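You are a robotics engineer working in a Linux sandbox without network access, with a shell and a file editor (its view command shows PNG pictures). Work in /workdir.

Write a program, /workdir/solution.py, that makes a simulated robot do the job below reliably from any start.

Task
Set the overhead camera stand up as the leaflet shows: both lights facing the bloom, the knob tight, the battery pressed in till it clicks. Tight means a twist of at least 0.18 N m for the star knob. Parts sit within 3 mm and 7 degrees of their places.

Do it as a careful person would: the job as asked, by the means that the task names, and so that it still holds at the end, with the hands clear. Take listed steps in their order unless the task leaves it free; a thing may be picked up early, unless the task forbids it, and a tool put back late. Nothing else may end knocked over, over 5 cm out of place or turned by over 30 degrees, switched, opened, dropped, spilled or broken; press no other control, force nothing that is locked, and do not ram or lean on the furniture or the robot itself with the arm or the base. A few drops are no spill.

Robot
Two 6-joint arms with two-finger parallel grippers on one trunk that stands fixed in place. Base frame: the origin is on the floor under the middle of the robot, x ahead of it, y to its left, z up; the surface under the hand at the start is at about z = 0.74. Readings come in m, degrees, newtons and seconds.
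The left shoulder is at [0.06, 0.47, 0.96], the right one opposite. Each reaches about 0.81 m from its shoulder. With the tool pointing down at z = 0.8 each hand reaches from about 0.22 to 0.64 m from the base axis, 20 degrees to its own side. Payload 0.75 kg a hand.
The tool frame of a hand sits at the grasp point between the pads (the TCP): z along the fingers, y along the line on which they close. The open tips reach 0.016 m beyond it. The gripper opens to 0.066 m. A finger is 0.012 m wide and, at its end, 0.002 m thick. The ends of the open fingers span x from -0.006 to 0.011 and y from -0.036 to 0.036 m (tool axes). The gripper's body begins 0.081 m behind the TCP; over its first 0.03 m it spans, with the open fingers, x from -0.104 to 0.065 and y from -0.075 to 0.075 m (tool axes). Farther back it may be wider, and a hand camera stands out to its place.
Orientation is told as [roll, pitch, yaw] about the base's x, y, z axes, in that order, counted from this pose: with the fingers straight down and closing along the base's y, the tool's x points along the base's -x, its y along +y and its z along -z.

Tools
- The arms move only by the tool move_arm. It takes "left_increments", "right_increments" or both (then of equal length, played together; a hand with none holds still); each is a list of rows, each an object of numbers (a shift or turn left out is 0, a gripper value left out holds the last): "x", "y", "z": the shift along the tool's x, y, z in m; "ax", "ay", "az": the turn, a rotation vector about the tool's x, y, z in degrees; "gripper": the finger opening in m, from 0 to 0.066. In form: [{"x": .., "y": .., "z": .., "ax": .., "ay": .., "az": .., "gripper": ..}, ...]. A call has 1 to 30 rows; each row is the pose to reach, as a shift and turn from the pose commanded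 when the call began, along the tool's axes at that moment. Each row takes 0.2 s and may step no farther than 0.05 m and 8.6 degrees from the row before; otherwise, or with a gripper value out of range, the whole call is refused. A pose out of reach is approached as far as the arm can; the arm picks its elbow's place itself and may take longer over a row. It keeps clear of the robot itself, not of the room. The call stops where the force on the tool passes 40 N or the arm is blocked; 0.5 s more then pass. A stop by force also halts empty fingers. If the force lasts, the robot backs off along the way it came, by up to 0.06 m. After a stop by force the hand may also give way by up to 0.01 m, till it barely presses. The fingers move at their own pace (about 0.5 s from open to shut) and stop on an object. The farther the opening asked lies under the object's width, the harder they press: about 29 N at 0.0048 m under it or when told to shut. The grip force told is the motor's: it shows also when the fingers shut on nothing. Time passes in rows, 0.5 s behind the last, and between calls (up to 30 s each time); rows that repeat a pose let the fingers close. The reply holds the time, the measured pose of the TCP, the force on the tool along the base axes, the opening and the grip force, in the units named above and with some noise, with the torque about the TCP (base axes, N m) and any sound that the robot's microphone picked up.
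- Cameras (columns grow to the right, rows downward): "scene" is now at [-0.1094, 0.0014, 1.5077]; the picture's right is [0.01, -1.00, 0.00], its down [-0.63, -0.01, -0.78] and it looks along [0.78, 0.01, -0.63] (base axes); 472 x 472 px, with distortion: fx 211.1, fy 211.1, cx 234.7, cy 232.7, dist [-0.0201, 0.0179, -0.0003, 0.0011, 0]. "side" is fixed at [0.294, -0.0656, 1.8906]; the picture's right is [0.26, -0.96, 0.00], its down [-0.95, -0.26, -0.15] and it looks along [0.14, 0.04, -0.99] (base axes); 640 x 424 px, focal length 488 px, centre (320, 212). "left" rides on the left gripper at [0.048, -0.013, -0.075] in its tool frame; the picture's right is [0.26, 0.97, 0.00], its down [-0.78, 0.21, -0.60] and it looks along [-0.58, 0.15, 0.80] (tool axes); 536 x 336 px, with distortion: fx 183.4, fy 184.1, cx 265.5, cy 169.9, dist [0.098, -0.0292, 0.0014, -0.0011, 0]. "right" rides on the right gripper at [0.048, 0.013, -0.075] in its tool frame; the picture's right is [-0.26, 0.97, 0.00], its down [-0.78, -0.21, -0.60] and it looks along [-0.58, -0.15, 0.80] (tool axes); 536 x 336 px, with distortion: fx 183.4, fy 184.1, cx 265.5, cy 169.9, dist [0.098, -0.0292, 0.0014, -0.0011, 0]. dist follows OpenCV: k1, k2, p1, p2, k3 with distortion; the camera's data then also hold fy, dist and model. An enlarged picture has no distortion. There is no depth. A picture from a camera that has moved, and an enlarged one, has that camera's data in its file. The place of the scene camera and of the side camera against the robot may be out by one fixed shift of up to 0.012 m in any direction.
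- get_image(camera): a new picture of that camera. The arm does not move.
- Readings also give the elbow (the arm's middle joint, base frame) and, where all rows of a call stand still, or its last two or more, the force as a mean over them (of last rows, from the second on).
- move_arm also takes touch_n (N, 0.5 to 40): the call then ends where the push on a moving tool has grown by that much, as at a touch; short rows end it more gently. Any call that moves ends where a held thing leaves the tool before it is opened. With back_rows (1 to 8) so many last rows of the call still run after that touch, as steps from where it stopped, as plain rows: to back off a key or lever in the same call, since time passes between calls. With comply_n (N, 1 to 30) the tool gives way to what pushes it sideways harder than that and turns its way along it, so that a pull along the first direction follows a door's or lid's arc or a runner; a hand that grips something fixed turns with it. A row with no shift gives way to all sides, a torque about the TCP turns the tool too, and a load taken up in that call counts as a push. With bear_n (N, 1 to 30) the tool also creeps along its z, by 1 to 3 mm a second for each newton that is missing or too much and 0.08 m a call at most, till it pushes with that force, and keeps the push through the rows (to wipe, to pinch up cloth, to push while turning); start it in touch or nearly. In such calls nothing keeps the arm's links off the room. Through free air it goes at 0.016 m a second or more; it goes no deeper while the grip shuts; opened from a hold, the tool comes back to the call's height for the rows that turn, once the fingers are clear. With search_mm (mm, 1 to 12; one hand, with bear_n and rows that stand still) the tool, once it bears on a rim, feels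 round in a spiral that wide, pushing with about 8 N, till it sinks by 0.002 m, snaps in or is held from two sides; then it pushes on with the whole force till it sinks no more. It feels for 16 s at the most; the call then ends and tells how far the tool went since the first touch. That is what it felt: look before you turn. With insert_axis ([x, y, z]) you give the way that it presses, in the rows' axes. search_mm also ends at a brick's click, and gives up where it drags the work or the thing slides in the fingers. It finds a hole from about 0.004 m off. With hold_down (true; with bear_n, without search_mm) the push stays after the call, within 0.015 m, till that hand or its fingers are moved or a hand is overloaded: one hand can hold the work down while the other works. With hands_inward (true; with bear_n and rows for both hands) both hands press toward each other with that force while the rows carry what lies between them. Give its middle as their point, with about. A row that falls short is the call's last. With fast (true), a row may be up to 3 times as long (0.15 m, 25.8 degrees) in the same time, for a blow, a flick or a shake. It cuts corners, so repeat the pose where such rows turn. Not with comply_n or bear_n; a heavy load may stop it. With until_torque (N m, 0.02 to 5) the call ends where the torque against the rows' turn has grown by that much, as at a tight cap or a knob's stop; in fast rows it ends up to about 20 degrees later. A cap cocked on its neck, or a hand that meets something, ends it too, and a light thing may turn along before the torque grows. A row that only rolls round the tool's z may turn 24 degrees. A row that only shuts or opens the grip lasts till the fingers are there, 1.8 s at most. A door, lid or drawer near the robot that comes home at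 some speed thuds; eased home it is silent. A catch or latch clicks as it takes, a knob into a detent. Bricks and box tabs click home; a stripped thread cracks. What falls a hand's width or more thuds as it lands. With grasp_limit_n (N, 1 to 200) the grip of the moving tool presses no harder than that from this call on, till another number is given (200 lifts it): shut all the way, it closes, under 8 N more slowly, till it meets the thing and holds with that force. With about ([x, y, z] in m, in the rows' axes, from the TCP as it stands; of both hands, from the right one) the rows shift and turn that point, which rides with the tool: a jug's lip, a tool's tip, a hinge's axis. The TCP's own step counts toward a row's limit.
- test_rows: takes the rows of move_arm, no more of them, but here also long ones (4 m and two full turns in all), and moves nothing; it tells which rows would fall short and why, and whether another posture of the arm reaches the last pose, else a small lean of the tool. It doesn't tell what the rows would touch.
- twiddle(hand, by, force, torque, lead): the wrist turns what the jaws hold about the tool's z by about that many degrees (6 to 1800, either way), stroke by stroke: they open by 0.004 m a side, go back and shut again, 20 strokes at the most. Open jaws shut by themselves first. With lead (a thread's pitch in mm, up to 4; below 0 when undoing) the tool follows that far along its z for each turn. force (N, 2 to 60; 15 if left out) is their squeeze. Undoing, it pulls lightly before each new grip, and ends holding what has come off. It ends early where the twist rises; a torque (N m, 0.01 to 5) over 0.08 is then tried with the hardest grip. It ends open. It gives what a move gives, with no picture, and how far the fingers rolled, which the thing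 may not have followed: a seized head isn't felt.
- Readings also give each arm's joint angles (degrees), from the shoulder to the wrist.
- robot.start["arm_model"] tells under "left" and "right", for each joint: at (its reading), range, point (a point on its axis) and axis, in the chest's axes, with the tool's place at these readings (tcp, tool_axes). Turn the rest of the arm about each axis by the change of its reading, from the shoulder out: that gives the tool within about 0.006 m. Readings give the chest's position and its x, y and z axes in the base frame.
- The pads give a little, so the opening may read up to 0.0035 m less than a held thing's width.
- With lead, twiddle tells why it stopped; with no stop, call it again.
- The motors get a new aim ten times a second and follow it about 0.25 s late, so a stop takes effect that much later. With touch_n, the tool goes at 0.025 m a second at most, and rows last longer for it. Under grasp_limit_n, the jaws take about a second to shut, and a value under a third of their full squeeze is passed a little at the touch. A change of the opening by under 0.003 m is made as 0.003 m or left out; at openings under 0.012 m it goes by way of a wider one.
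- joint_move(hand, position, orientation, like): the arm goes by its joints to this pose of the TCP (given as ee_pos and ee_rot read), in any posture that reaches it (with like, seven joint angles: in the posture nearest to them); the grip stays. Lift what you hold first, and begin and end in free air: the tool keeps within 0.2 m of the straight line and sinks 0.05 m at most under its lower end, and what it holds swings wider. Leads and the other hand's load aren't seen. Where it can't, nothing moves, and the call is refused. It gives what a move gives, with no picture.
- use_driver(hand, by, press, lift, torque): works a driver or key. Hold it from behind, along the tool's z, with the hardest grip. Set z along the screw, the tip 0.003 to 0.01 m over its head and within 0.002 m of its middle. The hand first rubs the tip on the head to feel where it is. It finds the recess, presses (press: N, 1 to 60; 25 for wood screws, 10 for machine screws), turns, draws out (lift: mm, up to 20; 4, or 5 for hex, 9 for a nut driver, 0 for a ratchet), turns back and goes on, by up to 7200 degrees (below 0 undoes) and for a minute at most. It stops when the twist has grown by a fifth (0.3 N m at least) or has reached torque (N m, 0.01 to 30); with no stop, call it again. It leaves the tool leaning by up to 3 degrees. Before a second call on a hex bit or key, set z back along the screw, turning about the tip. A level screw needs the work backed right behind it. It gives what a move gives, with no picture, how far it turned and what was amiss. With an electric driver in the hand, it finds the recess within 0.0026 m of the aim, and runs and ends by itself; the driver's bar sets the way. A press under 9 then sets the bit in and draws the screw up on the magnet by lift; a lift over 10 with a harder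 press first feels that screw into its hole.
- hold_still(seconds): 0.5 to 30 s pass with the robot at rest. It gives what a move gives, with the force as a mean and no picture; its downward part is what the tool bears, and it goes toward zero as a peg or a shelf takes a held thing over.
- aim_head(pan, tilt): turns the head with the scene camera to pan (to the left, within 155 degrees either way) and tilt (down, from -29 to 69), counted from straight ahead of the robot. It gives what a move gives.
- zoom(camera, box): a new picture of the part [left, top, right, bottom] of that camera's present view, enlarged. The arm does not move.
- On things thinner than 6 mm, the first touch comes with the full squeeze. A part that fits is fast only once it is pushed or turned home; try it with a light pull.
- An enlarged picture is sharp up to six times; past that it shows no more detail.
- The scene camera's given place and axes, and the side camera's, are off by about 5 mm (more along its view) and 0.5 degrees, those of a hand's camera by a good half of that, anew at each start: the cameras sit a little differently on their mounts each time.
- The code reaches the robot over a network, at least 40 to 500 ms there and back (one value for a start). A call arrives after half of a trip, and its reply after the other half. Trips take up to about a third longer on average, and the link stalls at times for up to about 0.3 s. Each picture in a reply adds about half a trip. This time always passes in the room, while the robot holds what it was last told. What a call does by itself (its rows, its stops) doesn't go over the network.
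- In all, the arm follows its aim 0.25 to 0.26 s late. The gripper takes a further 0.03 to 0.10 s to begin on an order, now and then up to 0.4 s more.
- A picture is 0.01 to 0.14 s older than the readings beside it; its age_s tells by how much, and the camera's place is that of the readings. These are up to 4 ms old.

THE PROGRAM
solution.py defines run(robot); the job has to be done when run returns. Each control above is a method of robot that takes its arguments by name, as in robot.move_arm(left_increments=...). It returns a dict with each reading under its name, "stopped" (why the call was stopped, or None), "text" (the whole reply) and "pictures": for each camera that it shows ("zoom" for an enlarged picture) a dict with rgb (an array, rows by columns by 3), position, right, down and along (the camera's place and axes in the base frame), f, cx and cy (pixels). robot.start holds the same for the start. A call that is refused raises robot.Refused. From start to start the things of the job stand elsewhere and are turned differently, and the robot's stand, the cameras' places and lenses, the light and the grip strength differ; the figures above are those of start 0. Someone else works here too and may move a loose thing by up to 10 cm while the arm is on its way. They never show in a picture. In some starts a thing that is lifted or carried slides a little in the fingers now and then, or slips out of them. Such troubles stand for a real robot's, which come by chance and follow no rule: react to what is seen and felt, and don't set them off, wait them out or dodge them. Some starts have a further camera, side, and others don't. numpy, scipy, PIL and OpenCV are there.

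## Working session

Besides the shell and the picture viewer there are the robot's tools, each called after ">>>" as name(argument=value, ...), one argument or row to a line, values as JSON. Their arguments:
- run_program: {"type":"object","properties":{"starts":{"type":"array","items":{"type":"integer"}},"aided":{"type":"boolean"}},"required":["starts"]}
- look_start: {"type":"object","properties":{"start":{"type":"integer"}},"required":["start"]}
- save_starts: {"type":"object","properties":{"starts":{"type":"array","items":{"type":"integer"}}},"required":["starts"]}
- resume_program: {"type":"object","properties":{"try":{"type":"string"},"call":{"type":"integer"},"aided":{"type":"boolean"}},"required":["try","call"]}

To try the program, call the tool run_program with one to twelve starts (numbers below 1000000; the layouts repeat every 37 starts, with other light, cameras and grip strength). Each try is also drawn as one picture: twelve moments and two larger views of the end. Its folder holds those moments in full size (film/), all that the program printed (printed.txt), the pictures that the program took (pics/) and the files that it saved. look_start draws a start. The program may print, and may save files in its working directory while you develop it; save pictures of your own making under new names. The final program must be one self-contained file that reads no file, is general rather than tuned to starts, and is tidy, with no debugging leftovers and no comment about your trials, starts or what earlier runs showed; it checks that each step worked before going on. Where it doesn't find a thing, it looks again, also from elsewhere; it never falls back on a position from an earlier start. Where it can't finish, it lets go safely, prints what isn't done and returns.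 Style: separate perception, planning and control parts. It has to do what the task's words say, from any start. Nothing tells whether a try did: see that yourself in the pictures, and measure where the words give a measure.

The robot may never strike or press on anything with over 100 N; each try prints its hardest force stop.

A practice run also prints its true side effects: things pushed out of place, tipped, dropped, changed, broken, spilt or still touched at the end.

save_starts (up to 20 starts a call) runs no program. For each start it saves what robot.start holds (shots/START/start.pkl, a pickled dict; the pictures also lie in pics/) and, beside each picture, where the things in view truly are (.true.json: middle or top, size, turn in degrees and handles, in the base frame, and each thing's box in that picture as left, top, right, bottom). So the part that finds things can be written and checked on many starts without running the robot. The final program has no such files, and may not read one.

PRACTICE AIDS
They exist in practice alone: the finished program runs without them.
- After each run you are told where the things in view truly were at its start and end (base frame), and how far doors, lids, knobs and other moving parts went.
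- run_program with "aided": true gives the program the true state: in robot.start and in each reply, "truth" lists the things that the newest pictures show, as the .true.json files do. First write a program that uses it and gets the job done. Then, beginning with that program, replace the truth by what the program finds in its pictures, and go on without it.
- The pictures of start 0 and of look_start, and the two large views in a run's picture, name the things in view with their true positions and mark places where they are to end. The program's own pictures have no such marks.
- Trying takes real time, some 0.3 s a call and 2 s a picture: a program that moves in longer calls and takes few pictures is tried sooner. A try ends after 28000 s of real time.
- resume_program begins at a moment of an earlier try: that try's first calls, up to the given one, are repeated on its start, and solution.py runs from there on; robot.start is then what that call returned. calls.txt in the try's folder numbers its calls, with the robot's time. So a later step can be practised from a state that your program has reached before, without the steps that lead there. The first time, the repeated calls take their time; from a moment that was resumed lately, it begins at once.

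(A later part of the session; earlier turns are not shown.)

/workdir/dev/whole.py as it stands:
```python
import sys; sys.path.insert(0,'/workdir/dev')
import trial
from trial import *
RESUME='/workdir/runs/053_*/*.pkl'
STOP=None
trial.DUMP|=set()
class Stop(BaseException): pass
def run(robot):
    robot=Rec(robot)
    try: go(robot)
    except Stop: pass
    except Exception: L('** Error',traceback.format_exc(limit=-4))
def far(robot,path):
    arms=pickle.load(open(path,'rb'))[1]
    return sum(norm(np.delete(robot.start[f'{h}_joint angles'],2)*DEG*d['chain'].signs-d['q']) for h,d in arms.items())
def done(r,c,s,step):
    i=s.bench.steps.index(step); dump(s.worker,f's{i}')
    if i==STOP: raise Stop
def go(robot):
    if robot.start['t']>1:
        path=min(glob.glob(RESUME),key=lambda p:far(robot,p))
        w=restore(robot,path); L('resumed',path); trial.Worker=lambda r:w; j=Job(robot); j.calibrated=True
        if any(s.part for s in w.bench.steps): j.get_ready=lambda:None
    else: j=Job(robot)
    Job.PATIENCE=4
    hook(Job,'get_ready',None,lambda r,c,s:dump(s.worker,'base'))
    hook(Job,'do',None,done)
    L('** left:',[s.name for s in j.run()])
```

```bash
cd /workdir && cat dev/lean.py; echo ------; cat dev/lean2.py; echo ------; cat dev/trial.py; ls runs | tail -75 | tr '\n' ' '
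```

```text
exec(open('/workdir/dev/whole.py').read())
def lean(w,tag):
    w.eyes.robot.get_image(camera='scene')
    b=G.truth['base'][0][0]; out=[f'base z{b["centre"][2]} t{b["tilt"]}']
    for n in ('column','boom','knob','counterweight','camera','battery'):
        if n in G.truth:
            t,m=G.truth[n][0]; d=rz(-b['yaw']*DEG)@(np.array(t['centre'])-b['centre'])*1e3
            out.append(f'{n[:4]} {d} t{t["tilt"]}'+('' if m==G.n else ' old'))
    L('** lean',tag,*out)
def _b(w): lean(w,'before'); G.rc=w
def _a(r,c,w): G.rc=False; lean(w,'after')
hook(Worker,'right_column',_b,_a)
hook(Arm,'push',None,lambda r,c,*a,**k:getattr(G,'rc',0) and lean(G.rc,'pressing'))
def _f(r,c,s):
    s.eyes.robot.hold_still(seconds=30)
    lean(s.worker,'30 s on')
hook(Job,'finish',None,_f)
_go=go
def go(robot):
    if int(robot.start['left_ee_pos'][0]*1e4)%2: no_push_home(); L('** lean (fingertip press forced)')
    _go(robot)
------
exec(open('/workdir/dev/whole.py').read())
def lean(w,tag):
    w.eyes.robot.get_image(camera='scene')
    T={n:np.array(v[0][0]['centre'])*1e3 for n,v in G.truth.items()}
    l=sorted([np.array(t['centre'])*1e3 for t,_ in G.truth['light']],key=lambda p:p[0])
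    b=G.truth['base'][0][0]; R=rz(b['yaw']*DEG)
    if len(l)==2: G.ex=unit(l[1]-l[0])
    if hasattr(G,'ex'): ex=G.ex; ey=unit(np.cross(EZ,ex)); R=np.c_[ex,ey,np.cross(ex,ey)]
    f=lambda n,nom:(T[n]-T['base'])@R-nom
    L('** lean',tag,'knob',f('knob',(0,65,163)),'cw',f('counterweight',(0,121,160)),'cam',f('camera',(0,-40,159)),'bat',f('battery',(0,-40,182)),'base',b['centre'],b['yaw'],b['tilt'])
def nudge(w,side):
    step=w.bench.step('counterweight'); step.part.pose=step.target
    arm,tool=w.touch(step,step.part)
    arm.push(moved(tool,-5*MM*EZ),FINGERTIP,-8*EZ-side*step.target[:3,0],stir=False)
    lean(w,f'  pressing {side}')
    arm.relax(); arm.straight(moved(arm.pose,5*MM*EZ),pace=0.3*MM,learn=False); w.let_go(arm,0); step.part.pose=step.target
    lean(w,f'after {side}')
def relean(w):
    step=w.bench.step('battery'); step.part.pose=step.target; keep=step.parent.pose
    arm,tool=w.touch(step,step.parent); arm.push(tool,FINGERTIP,-12*EZ,stir=False); w.let_go(arm,0); w.bench.shift(step.parent,keep)
def rc(w):
    w.park(); lean(w,'start')
    for i,side in enumerate((2,0,4,1,3,2,0,4,1,3)):
        try:
            if i: relean(w)
            nudge(w,side)
        except Setback as e: L('** Setback',e)
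    w.park(); raise Stop
Worker.right_column=rc
------
"""dev wrapper: runs the src with logging hooks"""
import resource,glob,sys,time,pickle,traceback,os,functools as _ft
sys.path.insert(0,'/workdir/dev')
for _f in sorted(glob.glob('/workdir/src/[a-z]_*.py')): exec(compile(open(_f).read(),_f,'exec'))
from mont import mont,label
from kin import short
LONG=dict(base='base',plinth='plinth',bloom='bloom',light='light',col='column',boom='boom',knob='knob',cw='counterweight',cam='camera',bat='battery',mic='microphone',B1='parts board',B2='gear board')
np.set_printoptions(precision=1,suppress=True,linewidth=220)
K6=np.array([1e3]*3+[57.3]*3)
class G: n=0; t=0; log=None; truth={}; t0=time.time(); pic=0; job=None; last=None
def L(*a):
    if G.log is None: G.log=open('log.txt','w')
    print(f'{G.n:4d} {time.time()-G.t0:4.0f}s',*a,file=G.log,flush=True)
class Rec:
    def __init__(s,robot): s.r=robot; s.start=robot.start; s.Refused=robot.Refused; s.calls=open('moves.txt','w')
    def __getattr__(s,name):
        f=getattr(s.r,name)
        def call(**k):
            try: r=f(**k)
            except s.Refused as e: L('REFUSED',name,str(e)[:200]); raise
            G.n+=1
            for t in r.get('truth',[]):
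                n=LONG.get(short.get(t['name']))
                if n: G.truth[n]=[u for u in G.truth.get(n,[]) if n=='light' and u[1]==G.n]+[(t,G.n)]
            if 'left_ee_pos' in r:
                G.last=r; h=k.get('hand') or ('left' if 'left_increments' in k else 'right')
                extra=[l for l in r['text'].split('\n') if l and not l.startswith(('stops so far','t:','left_','right_','chest','head',"left joints","right joints"))]
                if extra: L('  !',' '.join(extra)[:230])
                print(G.n,r['t'],name,h,len(k.get(h+'_increments',[])),{a:b for a,b in k.items() if a not in('left_increments','right_increments','position','orientation','like','hand')},r[h+'_ee_pos'],r[h+'_force'],r[h+'_torque'],r[h+'_finger_gap'],r[h+'_grip_force'],file=s.calls,flush=True)
            return r
        return call
def tr(thing):
    c=G.truth.get(thing.name)
    if not c or thing.pose is None: return ''
    t,n=min(c,key=lambda u:norm(thing.middle-u[0]['centre']))
    return f'[err {(thing.middle-t["centre"])*1e3} tilt {np.arccos(np.clip(thing.pose[2,2],-1,1))/DEG:.0f}/{t["tilt"]}{" old" if G.n-n>6 else ""}]'
def draw(view,items,others=()):
    im=(255*(view.rgb/255.)**0.7).astype('u1')
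    for k,(shape,pose) in enumerate(items):
        m=EdgeMatch(view,shape,pose,list(others)+items[:k]+items[k+1:],3)
        for u,v in m.pixels: cv2.circle(im,(int(round(u*16)),int(round(v*16))),11,((0,255,0),(255,0,255),(0,255,255))[k],-1,cv2.LINE_AA,4)
    return im
def save(tag,ims):
    os.makedirs('v',exist_ok=True); ims=[cv2.resize(i,(i.shape[1]*336//i.shape[0],336)) for i in ims]
    cv2.imwrite(f'v/{G.n:04d}_{tag}.jpg',label(np.hstack(ims),f'{G.n} {tag}')[...,::-1],[1,88])
def hook(owner,name,before=None,after=None):
    f=owner[name] if isinstance(owner,dict) else getattr(owner,name)
    @_ft.wraps(f)
    def g(*a,**k):
        c=before(*a,**k) if before else None; t=time.time(); r=f(*a,**k); G.dt=time.time()-t
        if after: after(r,c,*a,**k)
        return r
    if isinstance(owner,dict): owner[name]=g
    else: setattr(owner,name,g)
def _fe(r,c,views,guesses,others=(),*a,**k): G.fits=(views,r,others)
hook(globals(),'fit_edges',None,_fe)
hook(Evidence,'merit',None,lambda r,c,s,fit:G.__dict__.get('ms',[]).append((r,G.fits)))
DUMP=set()
def _r0(s,views,guesses,widths,focus=None):
    G.ms=[]
    if list(guesses)[0].name in DUMP:
        os.makedirs('d',exist_ok=True); vs=[copy.copy(v) for v in views]
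        for v in vs: v.__dict__.pop('palette',None); v.smooth=None
        pickle.dump((vs,guesses,widths,focus,s.bench,{n:G.truth.get(n) for n in [t.name for t in guesses]},sys._getframe(2).f_code.co_name),open(f'd/{G.n:04d}.pkl','wb'))
def _refit(r,c,s,views,guesses,*a,**k):
    m,G.fits=G.ms[0]; b=max(G.ms,key=lambda e:e[0]); n=len(G.ms)
    if b[0]>m+0.15: m,G.fits=b
    if list(guesses)[0].shape.ragged: m,G.fits=G.ms[-1]; n-=1
    G.ms=[]; r=f'{m:.2f}'+('' if r else ' FAIL')+(' REGAIN' if n>1 else '')
    _,fits,others=G.fits; th=list(guesses)
    L('   refit',sys._getframe(2).f_code.co_name,r,*[f'| {t.name} s{f.support:.2f} n{f.count} d{offset(frame(g.pose[:3,:3],apply(g.pose,t.shape.middle)),frame(f.pose[:3,:3],apply(f.pose,t.shape.middle)))*K6}' for t,f,g in zip(th,fits,guesses.values())],tr(th[0]))
    save(th[0].name.replace(' ',''),[draw(v,[(f.shape,f.pose) for f in fits],others) for v in [v for v in views if v.size[0]!=v.size[1] or len(views)<4][:3]])
hook(Eyes,'refit',_r0,_refit)
def _fp(r,c,views,thing,bench,near=None,*a,**k):
    if near is None: G.searched=getattr(G,'searched',[])+[f'{thing.name[:4]}{r[1]:.1f}']; return
    if r[0] is None: L('   find',thing.name,'NONE'); save('none',[v.rgb for v in views]); return
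    T=Thing(thing.name,r[0].pose); L('   find',thing.name,f'{r[1]:.2f} s{r[0].support:.2f} moved {(T.middle-near)*1e3} {G.dt:.1f}s',tr(T)); save('find_'+thing.name,[draw(v,[(T.shape,T.pose)]) for v in views[:3]])
hook(globals(),'find_part',None,_fp)
def _fps(r,c,view,bench,parts):
    L('survey',f'front {bench.front:.3f} wall {bench.wall:.2f}',f'base {bench["base"].pose[:2,3]*1e3} {heading(bench["base"].pose)/DEG:.0f}',[p.name for p in parts if p.pose is None],*getattr(G,'searched',[]),f'{G.dt:.0f}s',f'{resource.getrusage(0).ru_maxrss/1024:.0f}MB'); G.searched=[]
    im=(255*(view.rgb/255.)**0.7).astype('u1')
    for t in bench.things():
        for u,v in EdgeMatch(view,t.shape,t.pose,(),3).pixels: cv2.circle(im,(int(u),int(v)),1,(0,255,0),-1)
    os.makedirs('v',exist_ok=True); cv2.imwrite(f'v/{G.n:04d}_survey.jpg',im[...,::-1])
hook(globals(),'find_parts',None,_fps)
def _ss(r,c,s,cal,camera,slab):
    v,f,o=G.fits; f=f[0]; e=cal._error(cal.values,*cal.sightings[-1]) if len(cal.sightings)>c else None; cal._hand_out(); G.cal=cal
    G.cl=getattr(G,'cl',[])+[f'{camera[0]}{slab.name[0]}{f.support*10:.0f}'+('-' if e is None else f'/{(e**2).mean():.1f}')]
    if e is None or (e**2).mean()>6: save('cal',[draw(v[0],[(f.shape,f.pose)],o)])
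hook(Eyes,'sight_slab',lambda s,cal,*a:len(cal.sightings),_ss)
def _cal(r,c,s):
    cal=G.cal; L('calibrated',r,' '.join(G.cl),'| final',' '.join(f'{(cal._error(cal.values,*x)**2).mean():.1f}' for x in cal.sightings)); G.cl=[]; cal._hand_out()
    for h in HANDS: L('   ',h,cal.values[cal.FIELDS[h]]/np.r_[[DEG]*6,[MM]*3,[DEG]*3,[MM]*3,[DEG]*2])
    L('    scene',cal.scene_error*K6,*[tr(t) for t in s.bench.slabs.values()])
hook(Worker,'calibrate',None,_cal)
def _plan(r,c,s,*a):
    if r is None: L(' plan',s.part.name,'NONE',len(s.openings),f'{G.dt:.1f}s'); return
    g=r.grip.tool; tl=lambda P:f'{np.arccos(min(1,-(P@g)[2,2]))/DEG:.0f}'
    L(' plan',s.part.name,'held' if s.holder else '',r.arm.hand,f'cost {r.cost:.1f} last {r.last} w{r.grip.width*1e3:.0f} tip {apply(g,FINGERTIP)*1e3} tilts {tl(r.start)}>{tl(r.end)} open {r.opening*1e3:.0f},{r.end_opening*1e3:.0f} to {r.end[:3,3]*1e3} st {len(s.stations)} chk {len(s.openings)} {G.dt:.1f}s')
hook(Transfer,'plan',None,_plan)
hook(Room,'route',None,lambda r,c,s,arm,goal:G.dt>1.5 and L('   route',r is not None and len(r),f'{G.dt:.1f}s'))
hook(Room,'lookout',None,lambda r,c,*a,**k:(G.dt>1.5 or r is None) and L('   lookout',r is not None,f'{G.dt:.1f}s'))
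hook(Worker,'take_hold',None,lambda r,c,s,arm,th,g,o:L('  hold',th.name,f'gap {arm.gap*1e3:.1f}/{g.width*1e3:.0f}',offset(th.pose@g.tool,arm.pose)*K6))
hook(Worker,'drag_base',lambda s,arm,g,goal:L(' drag',arm.hand,f'w{g.width*1e3:.0f} tilt {np.arccos(-g.tool[2,2])/DEG:.0f}',offset(s.bench['base'].pose,goal)*K6),None)
def _mj(r,c,s,step,p,*a,**k):
    arm=next((a for a in s.arms.values() if a.load is p),None); T=p.kind.like(step.target,p.pose); f=np.array(p.kind.foot,float)
    L('  joint',p.name,(apply(p.pose,f)-apply(T,f))@step.target[:3,:3]*1e3,offset(T,p.pose)[3:]/DEG,f'entry {p.kind.entry*1e3:.0f} gap {arm.gap*1e3 if arm else 0:.1f}',tr(p))
hook(Eyes,'measure_joint',None,_mj)
_print=print
def print(*a,**k):
    if 'file' in k: _print(*a,**k)
    else:
        L('**',*a)
        if sys.exc_info()[0] not in (None,Setback): L('** Error',traceback.format_exc(limit=-3))
hook(globals(),'plan_slide',None,lambda r,c,room,fixed,*a:L(' slide',len(r),r[-1][:2,3]*1e3,f'{heading(r[-1])/DEG:.0f} awk {awkwardness(r[[0,-1]],room)} {G.dt:.0f}s'))
hook(Job,'do',lambda s,step:L('== step',step.name),None)
def _fr(r,c,s,thing,views): L('   rock',thing.name,offset(c,thing.pose)*K6,f'{G.dt:.1f}s')
hook(Eyes,'follow_rocking',lambda s,thing,views:thing.pose,_fr)
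def _fs(r,c,views,pose,covers):
    a=angle(r[:3,2],pose[:3,2])/DEG
    if a>1: L('   stalk turned',f'{a:.0f}')
hook(globals(),'find_stalk',None,_fs)
hook(Job,'blockers',None,lambda r,c,s,part,*a:(r[0] or not r[1]) and L('** blockers of',part.name,[b.name for b in r[0]]))
hook(Worker,'inspect',None,lambda r,c,s,step:L('** inspect',step.name,r))
def dump(w,name):
    r=w.eyes.robot; w.eyes.robot=None
    for a in w.arms.values(): a.robot=None
    pickle.dump((G.n,{h:{k:v for k,v in a.__dict__.items() if k!='partner'} for h,a in w.arms.items()},w.bench,w.eyes.lenses,w.eyes.scene_error),open(name+'.pkl','wb')); w.eyes.robot=r
    for a in w.arms.values(): a.robot=r
    L('== saved',name)
def restore(robot,path):
    G.n,arms,bench,lenses,err=pickle.load(open(path,'rb')); w=Worker.__new__(Worker); w.arms={}
    for h,d in arms.items(): a=w.arms[h]=Arm.__new__(Arm); a.clicked=False; a.__dict__.update(d); a.robot=robot; a.chain.__dict__.setdefault('stops',np.array([[-174,-103,3,-174,-104,-174],[174,69,177,174,125,174]])*DEG)
    w.arms['left'].partner,w.arms['right'].partner=w.arms['right'],w.arms['left']
    w.bench=bench; w.room=Room(bench,w.arms); w.eyes=Eyes.__new__(Eyes); w.eyes.__dict__.update(robot=robot,arms=w.arms,bench=bench,lenses=lenses,scene_error=err)
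    return w
hook(Arm,'thread',lambda *a:G.n,lambda r,c,s,p,m:L('   thread',G.n-c,f'miss {r*1e3:.1f} z {(apply(s.pose,p)-m)[2]*1e3:.1f}'))
hook(globals(),'plan_shove',None,lambda r,c,room,part:L('** shove',part.name,r[0].hand,f'tilt {np.arccos(-r[1][2,2])/DEG:.0f}',apply(inv(part.pose)@r[1],FINGERTIP)*1e3,r[2]*1e3,f'{G.dt:.1f}s'))
VERB=False
def _v(tag):
    def f(r,c,s,*a,**k):
        if VERB and s.load and getattr(G,'step',None):
            st=G.step; L('      ',tag,'foot',st.miss(s.load.pose)*1e3,'tcp',s.pose[:3,3]*1e3,'rot',offset(st.kind.like(st.target,s.load.pose),s.load.pose)[3:]/DEG,'q',(s.q/DEG*10).round(1))
    return f
hook(Arm,'_move',None,_v('move'))
hook(Job,'do',lambda s,step:setattr(G,'step',step),None)
hook(globals(),'plan_touch',None,lambda r,c,room,part,*a:L('** touch',part.name,r[0].hand,f'tilt {np.arccos(-r[1][2,2])/DEG:.0f}',f'{G.dt:.1f}s'))
def no_push_home():
    f=Worker.push_home
    Worker.push_home=staticmethod(lambda arm,step,*a:None if step.kind.clicks else f(arm,step,*a))
def _ph(r,c,room,part):
    L('** haul',part.name,part.middle*1e3,f'up {part.pose[2,:3]}',r and f'{r[0].hand} tilt {np.arccos(-r[1][2,2])/DEG:.0f} open {r[2]*1e3:.0f} shift {r[3]*1e3}',f'{G.dt:.1f}s')
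hook(globals(),'plan_haul',None,_ph)
def force_hauls():
    global EASY_REACH
    EASY_REACH=0.40; f=Job.blockers; seen=set()
    def g(s,part,goal,keep_off):
        r=f(s,part,goal,keep_off)
        if r[1] and part not in seen and goal is not None:
            seen.add(part)
            if plan_haul(s.room,part): return [],None
        return r
    Job.blockers=g
def force_drops(names,seed):
    rng=np.random.default_rng(seed); f=Arm._move; seen=set()
    def g(s,rows,**o):
        if s.load and s.load.name in names and s.load not in seen and 'glide' in [x.name for x in traceback.extract_stack()] and len(rows)>9:
            seen.add(s.load); n=int(rng.integers(4,min(11,len(rows)-2))); rows=[dict(r) for r in rows[:n+2]]
            for r in rows[n-1:]: r['gripper']=min(OPEN,s.gap+0.012)
            L('** DROP',s.load.name,'row',n); f(s,rows,**o); s.aim=s.q; s.sync(); s.grip(0)
            raise Setback('imitated slip')
        return f(s,rows,**o)
    Arm._move=g
068_start352 068_start353 069_start356 069_start357 069_start358 069_start359 069_start360 069_start361 069_start362 069_start363 070_start364 070_start365 070_start366 070_start367 070_start368 070_start369 070_start370 070_start371 071_start344 072_start340 073_start352 074_start353 075_start353 076_start352 077_start344 078_start353 078_start356 078_start361 078_start363 078_start368 078_start369 079_start372 079_start373 079_start374 079_start375 079_start376 079_start377 079_start378 079_start379 080_start380 080_start381 080_start382 080_start383 080_start384 080_start385 080_start386 080_start387 081_start388 081_start389 081_start390 081_start391 081_start392 082_start385 082_start388 082_start389 082_start390 082_start391 082_start392 083_start391 084_start393 084_start394 084_start395 084_start396 084_start397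 084_start398 084_start399 084_start400 085_start401 085_start402 085_start403 085_start404 085_start405 085_start406 085_start407 085_start408 
```

```bash
cd /workdir && sed -n 60,263p src/d_vision.py
```

```text
    @property
    def eye(self):
        return self.pose[:3, 3]

    def palette(self):
        return Palette(self.rgb)

    def local(self, points):
        return (points - self.eye) @ self.pose[:3, :3]

    def project(self, points):
        p = self.local(points)
        return self.centre + self.f * p[..., :2] / np.maximum(p[..., 2:], 1e-3)

    def ray(self, pixels):
        flat = (np.asarray(pixels, float) - self.centre) / self.f
        return np.concatenate([flat, np.ones_like(flat[..., :1])], -1) @ self.pose[:3, :3].T

    def on_level(self, pixels, z):
        ray = self.ray(pixels)
        return self.eye + ray * ((z - self.eye[2]) / np.minimum(ray[..., 2], -1e-6))[..., None]

    def inside(self, pixels, margin=0):
        return ((pixels >= margin) & (pixels <= self.size - 1 - margin)).all(-1)

    def hidden(self, points, others):
        """Which points are covered by the (shape, pose) pairs in others or by what rides with the camera."""
        return hidden_by(self._with_blockers(others), self.eye, points)

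    def silhouette(self, others):
        """Which pixels show one of the (shape, pose) pairs or what rides with the camera."""
        mask = np.zeros(self.rgb.shape[:2], np.uint8)
        for shape, pose in self._with_blockers(others):
            for solid in shape.solids:
                corners = apply(pose, solid.corners)
                corners = corners[self.local(corners)[:, 2] > 0.01]
                if len(corners) > 2:
                    cv2.fillConvexPoly(mask, cv2.convexHull(self.project(corners).round().astype(np.int32)), 1)
        return mask > 0

    def _with_blockers(self, others):
        return list(others) + [(shape, self.pose @ pose) for shape, pose in self.blockers]


def mosaic(tiles):
    """One view out of enlargements that were taken from the same place."""
    f = tiles[0].f
    corners = np.array([(corner - tile.centre) * f / tile.f for tile in tiles for corner in (0, tile.size - 1)])
    centre, size = -corners.min(0), np.ptp(corners, axis=0).astype(int)
    total = np.zeros((size[1], size[0], 4), np.float32)
    for tile in tiles:
        scale = f / tile.f
        weight = np.outer(*(np.bartlett(n + 2)[1:-1] ** 2 for n in tile.size[::-1]))[..., None]
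        layers = np.dstack([tile.rgb * weight, weight]).astype(np.float32)
        total += cv2.warpAffine(layers, np.c_[scale * np.eye(2), centre - scale * tile.centre], tuple(size.tolist()))
    rgb = total[..., :3] / np.maximum(total[..., 3:], 1e-20)
    return View(rgb.round().astype(np.uint8), f, *(centre + 0.5), tiles[0].pose)


class EdgeMatch:
    """The visible edges of a shape in one view, each with the steps in colour found across it within some reach."""

    def __init__(self, view, shape, pose, others, reach):
        self.view = view
        points, tangents = shape.edges(apply(inv(pose), view.eye))
        world = apply(pose, points)
        pixels = view.project(world)
        along = view.project(world + tangents @ pose[:3, :3].T * 1e-4) - pixels
        depth = view.local(world)[:, 2]
        keep = view.inside(pixels, 3) & (depth > 0.02) & (norm(along, axis=1) * depth > 0.25e-4 * view.f)
        keep[keep] = ~view.hidden(world[keep], [(shape, pose)] + list(others))
        self.points, self.pixels, along = points[keep], pixels[keep], unit(along[keep])
        self.across = along @ [[0, 1], [-1, 0]]
        self.steps, self.strengths = np.zeros((2, len(self.points), 1))
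        self.leeway = np.zeros(len(self.points))
        if len(self.points) and shape.ragged:
            solids = [shape.solids[i] for i in np.argmin([solid.distance(self.points) for solid in shape.solids], axis=0)]
            inward = view.project(apply(pose, np.array([solid.middle for solid in solids]))) - self.pixels
            self.across *= np.where((inward * self.across).sum(1, keepdims=True) < 0, -1, 1)
            self.leeway = np.array([shape.ragged[solid.colour] for solid in solids]) * view.f / depth[keep]
            stencil = cv2.GaussianBlur(np.max([view.palette[colour] for colour in shape.ragged], axis=0), (0, 0), 0.8)
            self._choose(30 * np.maximum(self._changes(stencil, along, reach + 2.5 * self.leeway.max()), 0))
        elif len(self.points):
            change = self._changes(view.smooth, along, reach)
            grey = change.mean(2)
            self._choose(np.sqrt(grey ** 2 + 3 * ((change - grey[..., None]) ** 2).sum(2)))

    def _changes(self, image, along, reach):
        """How the image changes, pixel by pixel, across each edge point."""
        places, profile = np.arange(-np.ceil(reach) - 2, np.ceil(reach) + 3), 0
        for side in (-2, 0, 2):
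            grid = (self.pixels + side * along)[:, None] + places[:, None] * self.across[:, None]
            profile = profile + cv2.remap(image, grid.astype(np.float32), None, cv2.INTER_LINEAR, borderMode=cv2.BORDER_REPLICATE) / 3
        return (profile[:, 2:] - profile[:, :-2]) / 2

    def _choose(self, slope, candidates=4):
        left, mid, right = slope[:, :-2], slope[:, 1:-1], slope[:, 2:]
        peaks = np.where((mid > left) & (mid >= right), mid, 0)
        fraction = np.clip((right - left) / (2 * np.maximum(2 * mid - left - right, 1e-6)), -0.5, 0.5)
        fine = np.arange(mid.shape[1]) - mid.shape[1] // 2 + fraction
        best = np.argsort(-peaks, axis=1)[:, :candidates]
        self.steps = np.take_along_axis(fine, best, 1)
        self.strengths = np.clip((np.take_along_axis(peaks, best, 1) - 1.2) / 5, 0, 1)

    def residuals(self, pose, width):
        """Distances in pixels to the likeliest step for each edge point, and how far each is to be trusted."""
        now = ((self.view.project(apply(pose, self.points)) - self.pixels) * self.across).sum(1)
        errors = self.steps - now[:, None]
        trust = self.strengths * np.exp(-0.5 * (errors / (width + self.leeway[:, None])) ** 2)
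        best = trust.argmax(1)[:, None]
        return np.take_along_axis(errors, best, 1)[:, 0], np.take_along_axis(trust, best, 1)[:, 0]

    def jacobian(self, pose, pivot):
        """How the edge points move across their edges as the shape is shifted, and turned about the pivot."""
        world = apply(pose, self.points)
        p = self.view.local(world)
        gradient = np.c_[self.across, -(self.across * p[:, :2]).sum(1) / p[:, 2]] * self.view.f / p[:, 2:]
        gradient = gradient @ self.view.pose[:3, :3].T
        return np.c_[gradient, np.cross(world - pivot, gradient)]


def spread(shift, turn):
    """The information matrix of a pose known to within these standard deviations."""
    return np.diag(1 / np.r_[np.broadcast_to(shift, 3), np.broadcast_to(turn, 3)] ** 2)


def shifted_to(information, lever):
    """The information on a pose, restated for turns about a point that lies off the old pivot by minus the lever."""
    change = np.eye(6)
    change[:3, 3:] = np.cross(lever, np.eye(3))
    return change.T @ information @ change


@dataclass
class Fit:
    """A shape at a pose. Before fitting, information tells how well that is known; after it, what the edges told."""
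    shape: Shape
    pose: np.ndarray
    information: np.ndarray = field(default_factory=lambda: spread(20 * MM, 20 * DEG))
    support: float = 0.0        # the share of its visible edges that were found
    count: int = 0


def guess(thing, shift, turn, about=None, axes=np.eye(3)):
    """A thing at its present pose, which may be off by so much along the axes and about a point, by default its middle."""
    change = block_diag(axes, axes)
    lever = (thing.middle if about is None else about) - thing.pose[:3, 3]
    return Fit(thing.shape, thing.pose, shifted_to(change @ spread(shift, turn) @ change.T, lever))


def fit_edges(views, guesses, others=(), widths=(6, 3, 1.5), focus=None):
    """Pulls shapes onto the edges in the views, each of which may shift by its doubt; edges near a focus count most."""
    views, poses, count = [copy.copy(view) for view in views], [entry.pose for entry in guesses], len(guesses)
    pivot = apply(poses[0], guesses[0].shape.middle) if focus is None else focus
    priors = [entry.information for entry in guesses]
    priors += [spread(1.2 * MM, 0.3 * DEG) / (view.doubt ** 2 + 1e-6) for view in views]
    prior, drift = block_diag(*priors), np.zeros((len(priors), 6))
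    for width in widths:
        bodies = [(entry.shape, pose) for entry, pose in zip(guesses, poses)]
        matches = [(i, count + j, EdgeMatch(view, *body, bodies[:i] + bodies[i + 1:] + list(others), 2.5 * width))
                   for i, body in enumerate(bodies) for j, view in enumerate(views)]
        matches = [entry for entry in matches if len(entry[2].points)]
        for _ in range(4):
            information, pull, trusts = np.zeros_like(prior), -prior @ drift.ravel(), [[] for _ in guesses]
            for i, j, match in matches:
                errors, trust = match.residuals(poses[i], width)
                trusts[i].extend(trust)
                if focus is not None:
                    trust = trust / (1 + (norm(apply(poses[i], match.points) - focus, axis=1) / 0.04) ** 2)
                J = np.hstack([match.jacobian(poses[i], poses[i][:3, 3]), -match.jacobian(poses[i], pivot)])
                weighted, index = J.T * trust / (1 + width + 2 * match.leeway) ** 2, np.r_[6 * i:6 * i + 6, 6 * j:6 * j + 6]
                information[np.ix_(index, index)] += weighted @ J
                pull[index] += weighted @ errors
            steps = np.linalg.solve(information + prior, pull).reshape(-1, 6)
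            drift += steps
            poses = [nudged(pose, step) for pose, step in zip(poses, steps)]
            for view, step in zip(views, steps[count:]):
                view.pose = frame(rot(step[3:]), pivot + step[:3]) @ moved(view.pose, -pivot)
    return [Fit(entry.shape, pose, information[6 * i:6 * i + 6, 6 * i:6 * i + 6], sum(trust) / max(len(trust), 1), len(trust))
            for i, (entry, pose, trust) in enumerate(zip(guesses, poses, trusts))]


def caught(view, shape, pose, reach=9 * DEG):
    """The view, turned about its eye so that a shape falls on the strongest edges within reach of where it should be."""
    slopes = [cv2.Sobel(view.smooth, -1, *axis) / 8 for axis in ((1, 0), (0, 1))]
    layers = np.array([cv2.GaussianBlur(np.minimum(norm(slopes[0] * np.cos(a) + slopes[1] * np.sin(a), axis=2), 10)
                                        .astype(np.float32), (0, 0), 2) for a in np.arange(8) * np.pi / 8])
    layers = np.pad(layers - layers.mean(0), ((0, 0), (1, 1), (1, 1)))
    steps = np.arange(-reach * view.f, reach * view.f, 3)
    shifts, found = np.array(list(itertools.product(steps, steps))), []
    for roll in np.arange(-6, 7, 2) * DEG:
        trial = copy.copy(view)
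        trial.pose = frame(rot(roll * unit(pose[:3, 3] - view.eye)) @ view.pose[:3, :3], view.eye)
        match = EdgeMatch(trial, shape, pose, (), 1)
        if len(match.points):
            layer = np.round(np.arctan2(match.across[:, 1], match.across[:, 0]) * 8 / np.pi).astype(int) % 8
            places = (np.clip(pixel + shifts + 1.5, 0, view.size + 1).astype(int) for pixel in match.pixels)
            scores = sum(layers[i, place[:, 1], place[:, 0]] for i, place in zip(layer, places)) / len(layer)
            middle = match.pixels.mean(0)
            turn = swing(trial.ray(middle + shifts[scores.argmax()]), trial.ray(middle))
            trial.pose = frame(turn @ trial.pose[:3, :3], view.eye)
            found.append((scores.max(), trial))
    return max(found, key=lambda entry: entry[0], default=(0, view))[1]
```

```bash
cd /workdir && for d in runs/07[1-8]_*; do echo "== $d $(ls $d | tr '\n' ' ')"; grep -h "lean" $d/log.txt 2>/dev/null | grep -v pressing | cut -c1-150 | head -14; done; sed -n 1,400p src/c_kit.py | grep -n "column\|boom\|SOCKET\|TENON\|BOOM_HOLE" 
```

```text
== runs/071_start344 calls.txt d film film.png log.txt moves.txt pics printed.txt s4.pkl solution.py v 
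== runs/072_start340 calls.txt d film film.png log.txt moves.txt pics printed.txt solution.py v 
== runs/073_start352 calls.txt d film film.png log.txt moves.txt pics printed.txt solution.py v 
== runs/074_start353 calls.txt d film film.png log.txt moves.txt pics printed.txt solution.py v 
== runs/075_start353 calls.txt d film film.png log.txt moves.txt pics printed.txt solution.py v 
== runs/076_start352 calls.txt d film film.png log.txt moves.txt pics printed.txt s4.pkl solution.py v 
== runs/077_start344 calls.txt d film film.png log.txt moves.txt pics printed.txt s4.pkl solution.py v 
== runs/078_start353 base.pkl calls.txt film film.png log.txt moves.txt pics printed.txt s0.pkl s1.pkl s10.pkl s2.pkl s3.pkl s4.pkl s5.pkl s6.pkl s7.pkl s8.pkl s9.pkl solution.py v 
 423  542s   ! the left wrist leant on something, up to 7 N
 425  545s   ! the left wrist leant on something, up to 7 N
== runs/078_start356 base.pkl calls.txt film film.png log.txt moves.txt pics printed.txt s0.pkl s1.pkl s10.pkl s2.pkl s3.pkl s4.pkl s5.pkl s6.pkl s7.pkl s8.pkl s9.pkl solution.py v 
== runs/078_start361 base.pkl calls.txt film film.png log.txt moves.txt pics printed.txt s0.pkl s1.pkl s10.pkl s2.pkl s3.pkl s4.pkl s5.pkl s6.pkl s7.pkl s8.pkl s9.pkl solution.py v 
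== runs/078_start363 base.pkl calls.txt film film.png log.txt moves.txt pics printed.txt s0.pkl s1.pkl s10.pkl s2.pkl s3.pkl s4.pkl s5.pkl s6.pkl s7.pkl s8.pkl s9.pkl solution.py v 
== runs/078_start368 base.pkl calls.txt film film.png log.txt moves.txt pics printed.txt s0.pkl s1.pkl s10.pkl s2.pkl s3.pkl s4.pkl s5.pkl s6.pkl s7.pkl s8.pkl s9.pkl solution.py v 
== runs/078_start369 base.pkl calls.txt film film.png log.txt moves.txt pics printed.txt s0.pkl s1.pkl s10.pkl s2.pkl s3.pkl s4.pkl s5.pkl s6.pkl s7.pkl s8.pkl s9.pkl solution.py v 
123:def column_kind():
131:def boom_kind():
181:         'plinth': plinth_kind(), 'bloom': bloom_kind(), 'light': light_kind(), 'column': column_kind(),
182:         'boom': boom_kind(), 'knob': knob_kind(), 'counterweight': weight_kind(), 'camera': camera_kind(),
186:SOCKETS = with_sockets(Shape()).finish(200)
187:SOCKET, BOOM_HOLE, TENON = np.array([0, 65, 25]) * MM, np.array([0, 27.5, 6]) * MM, 156 * MM    # middles, in base, boom and column
194:           ('column', 'base', at(0, 65, 10)),
195:           ('boom', 'column', at(0, -27.5, 150)),
196:           ('knob', 'column', at(0, 0, 162)),
197:           ('counterweight', 'boom', at(0, 83.5, 12)),
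198:           ('camera', 'boom', at(0, -77.5, -2)),
200:           ('microphone', 'boom', at(0, -24.5, 2)))
205:           'column': [('parts board', at(40, 80, 18))],
```

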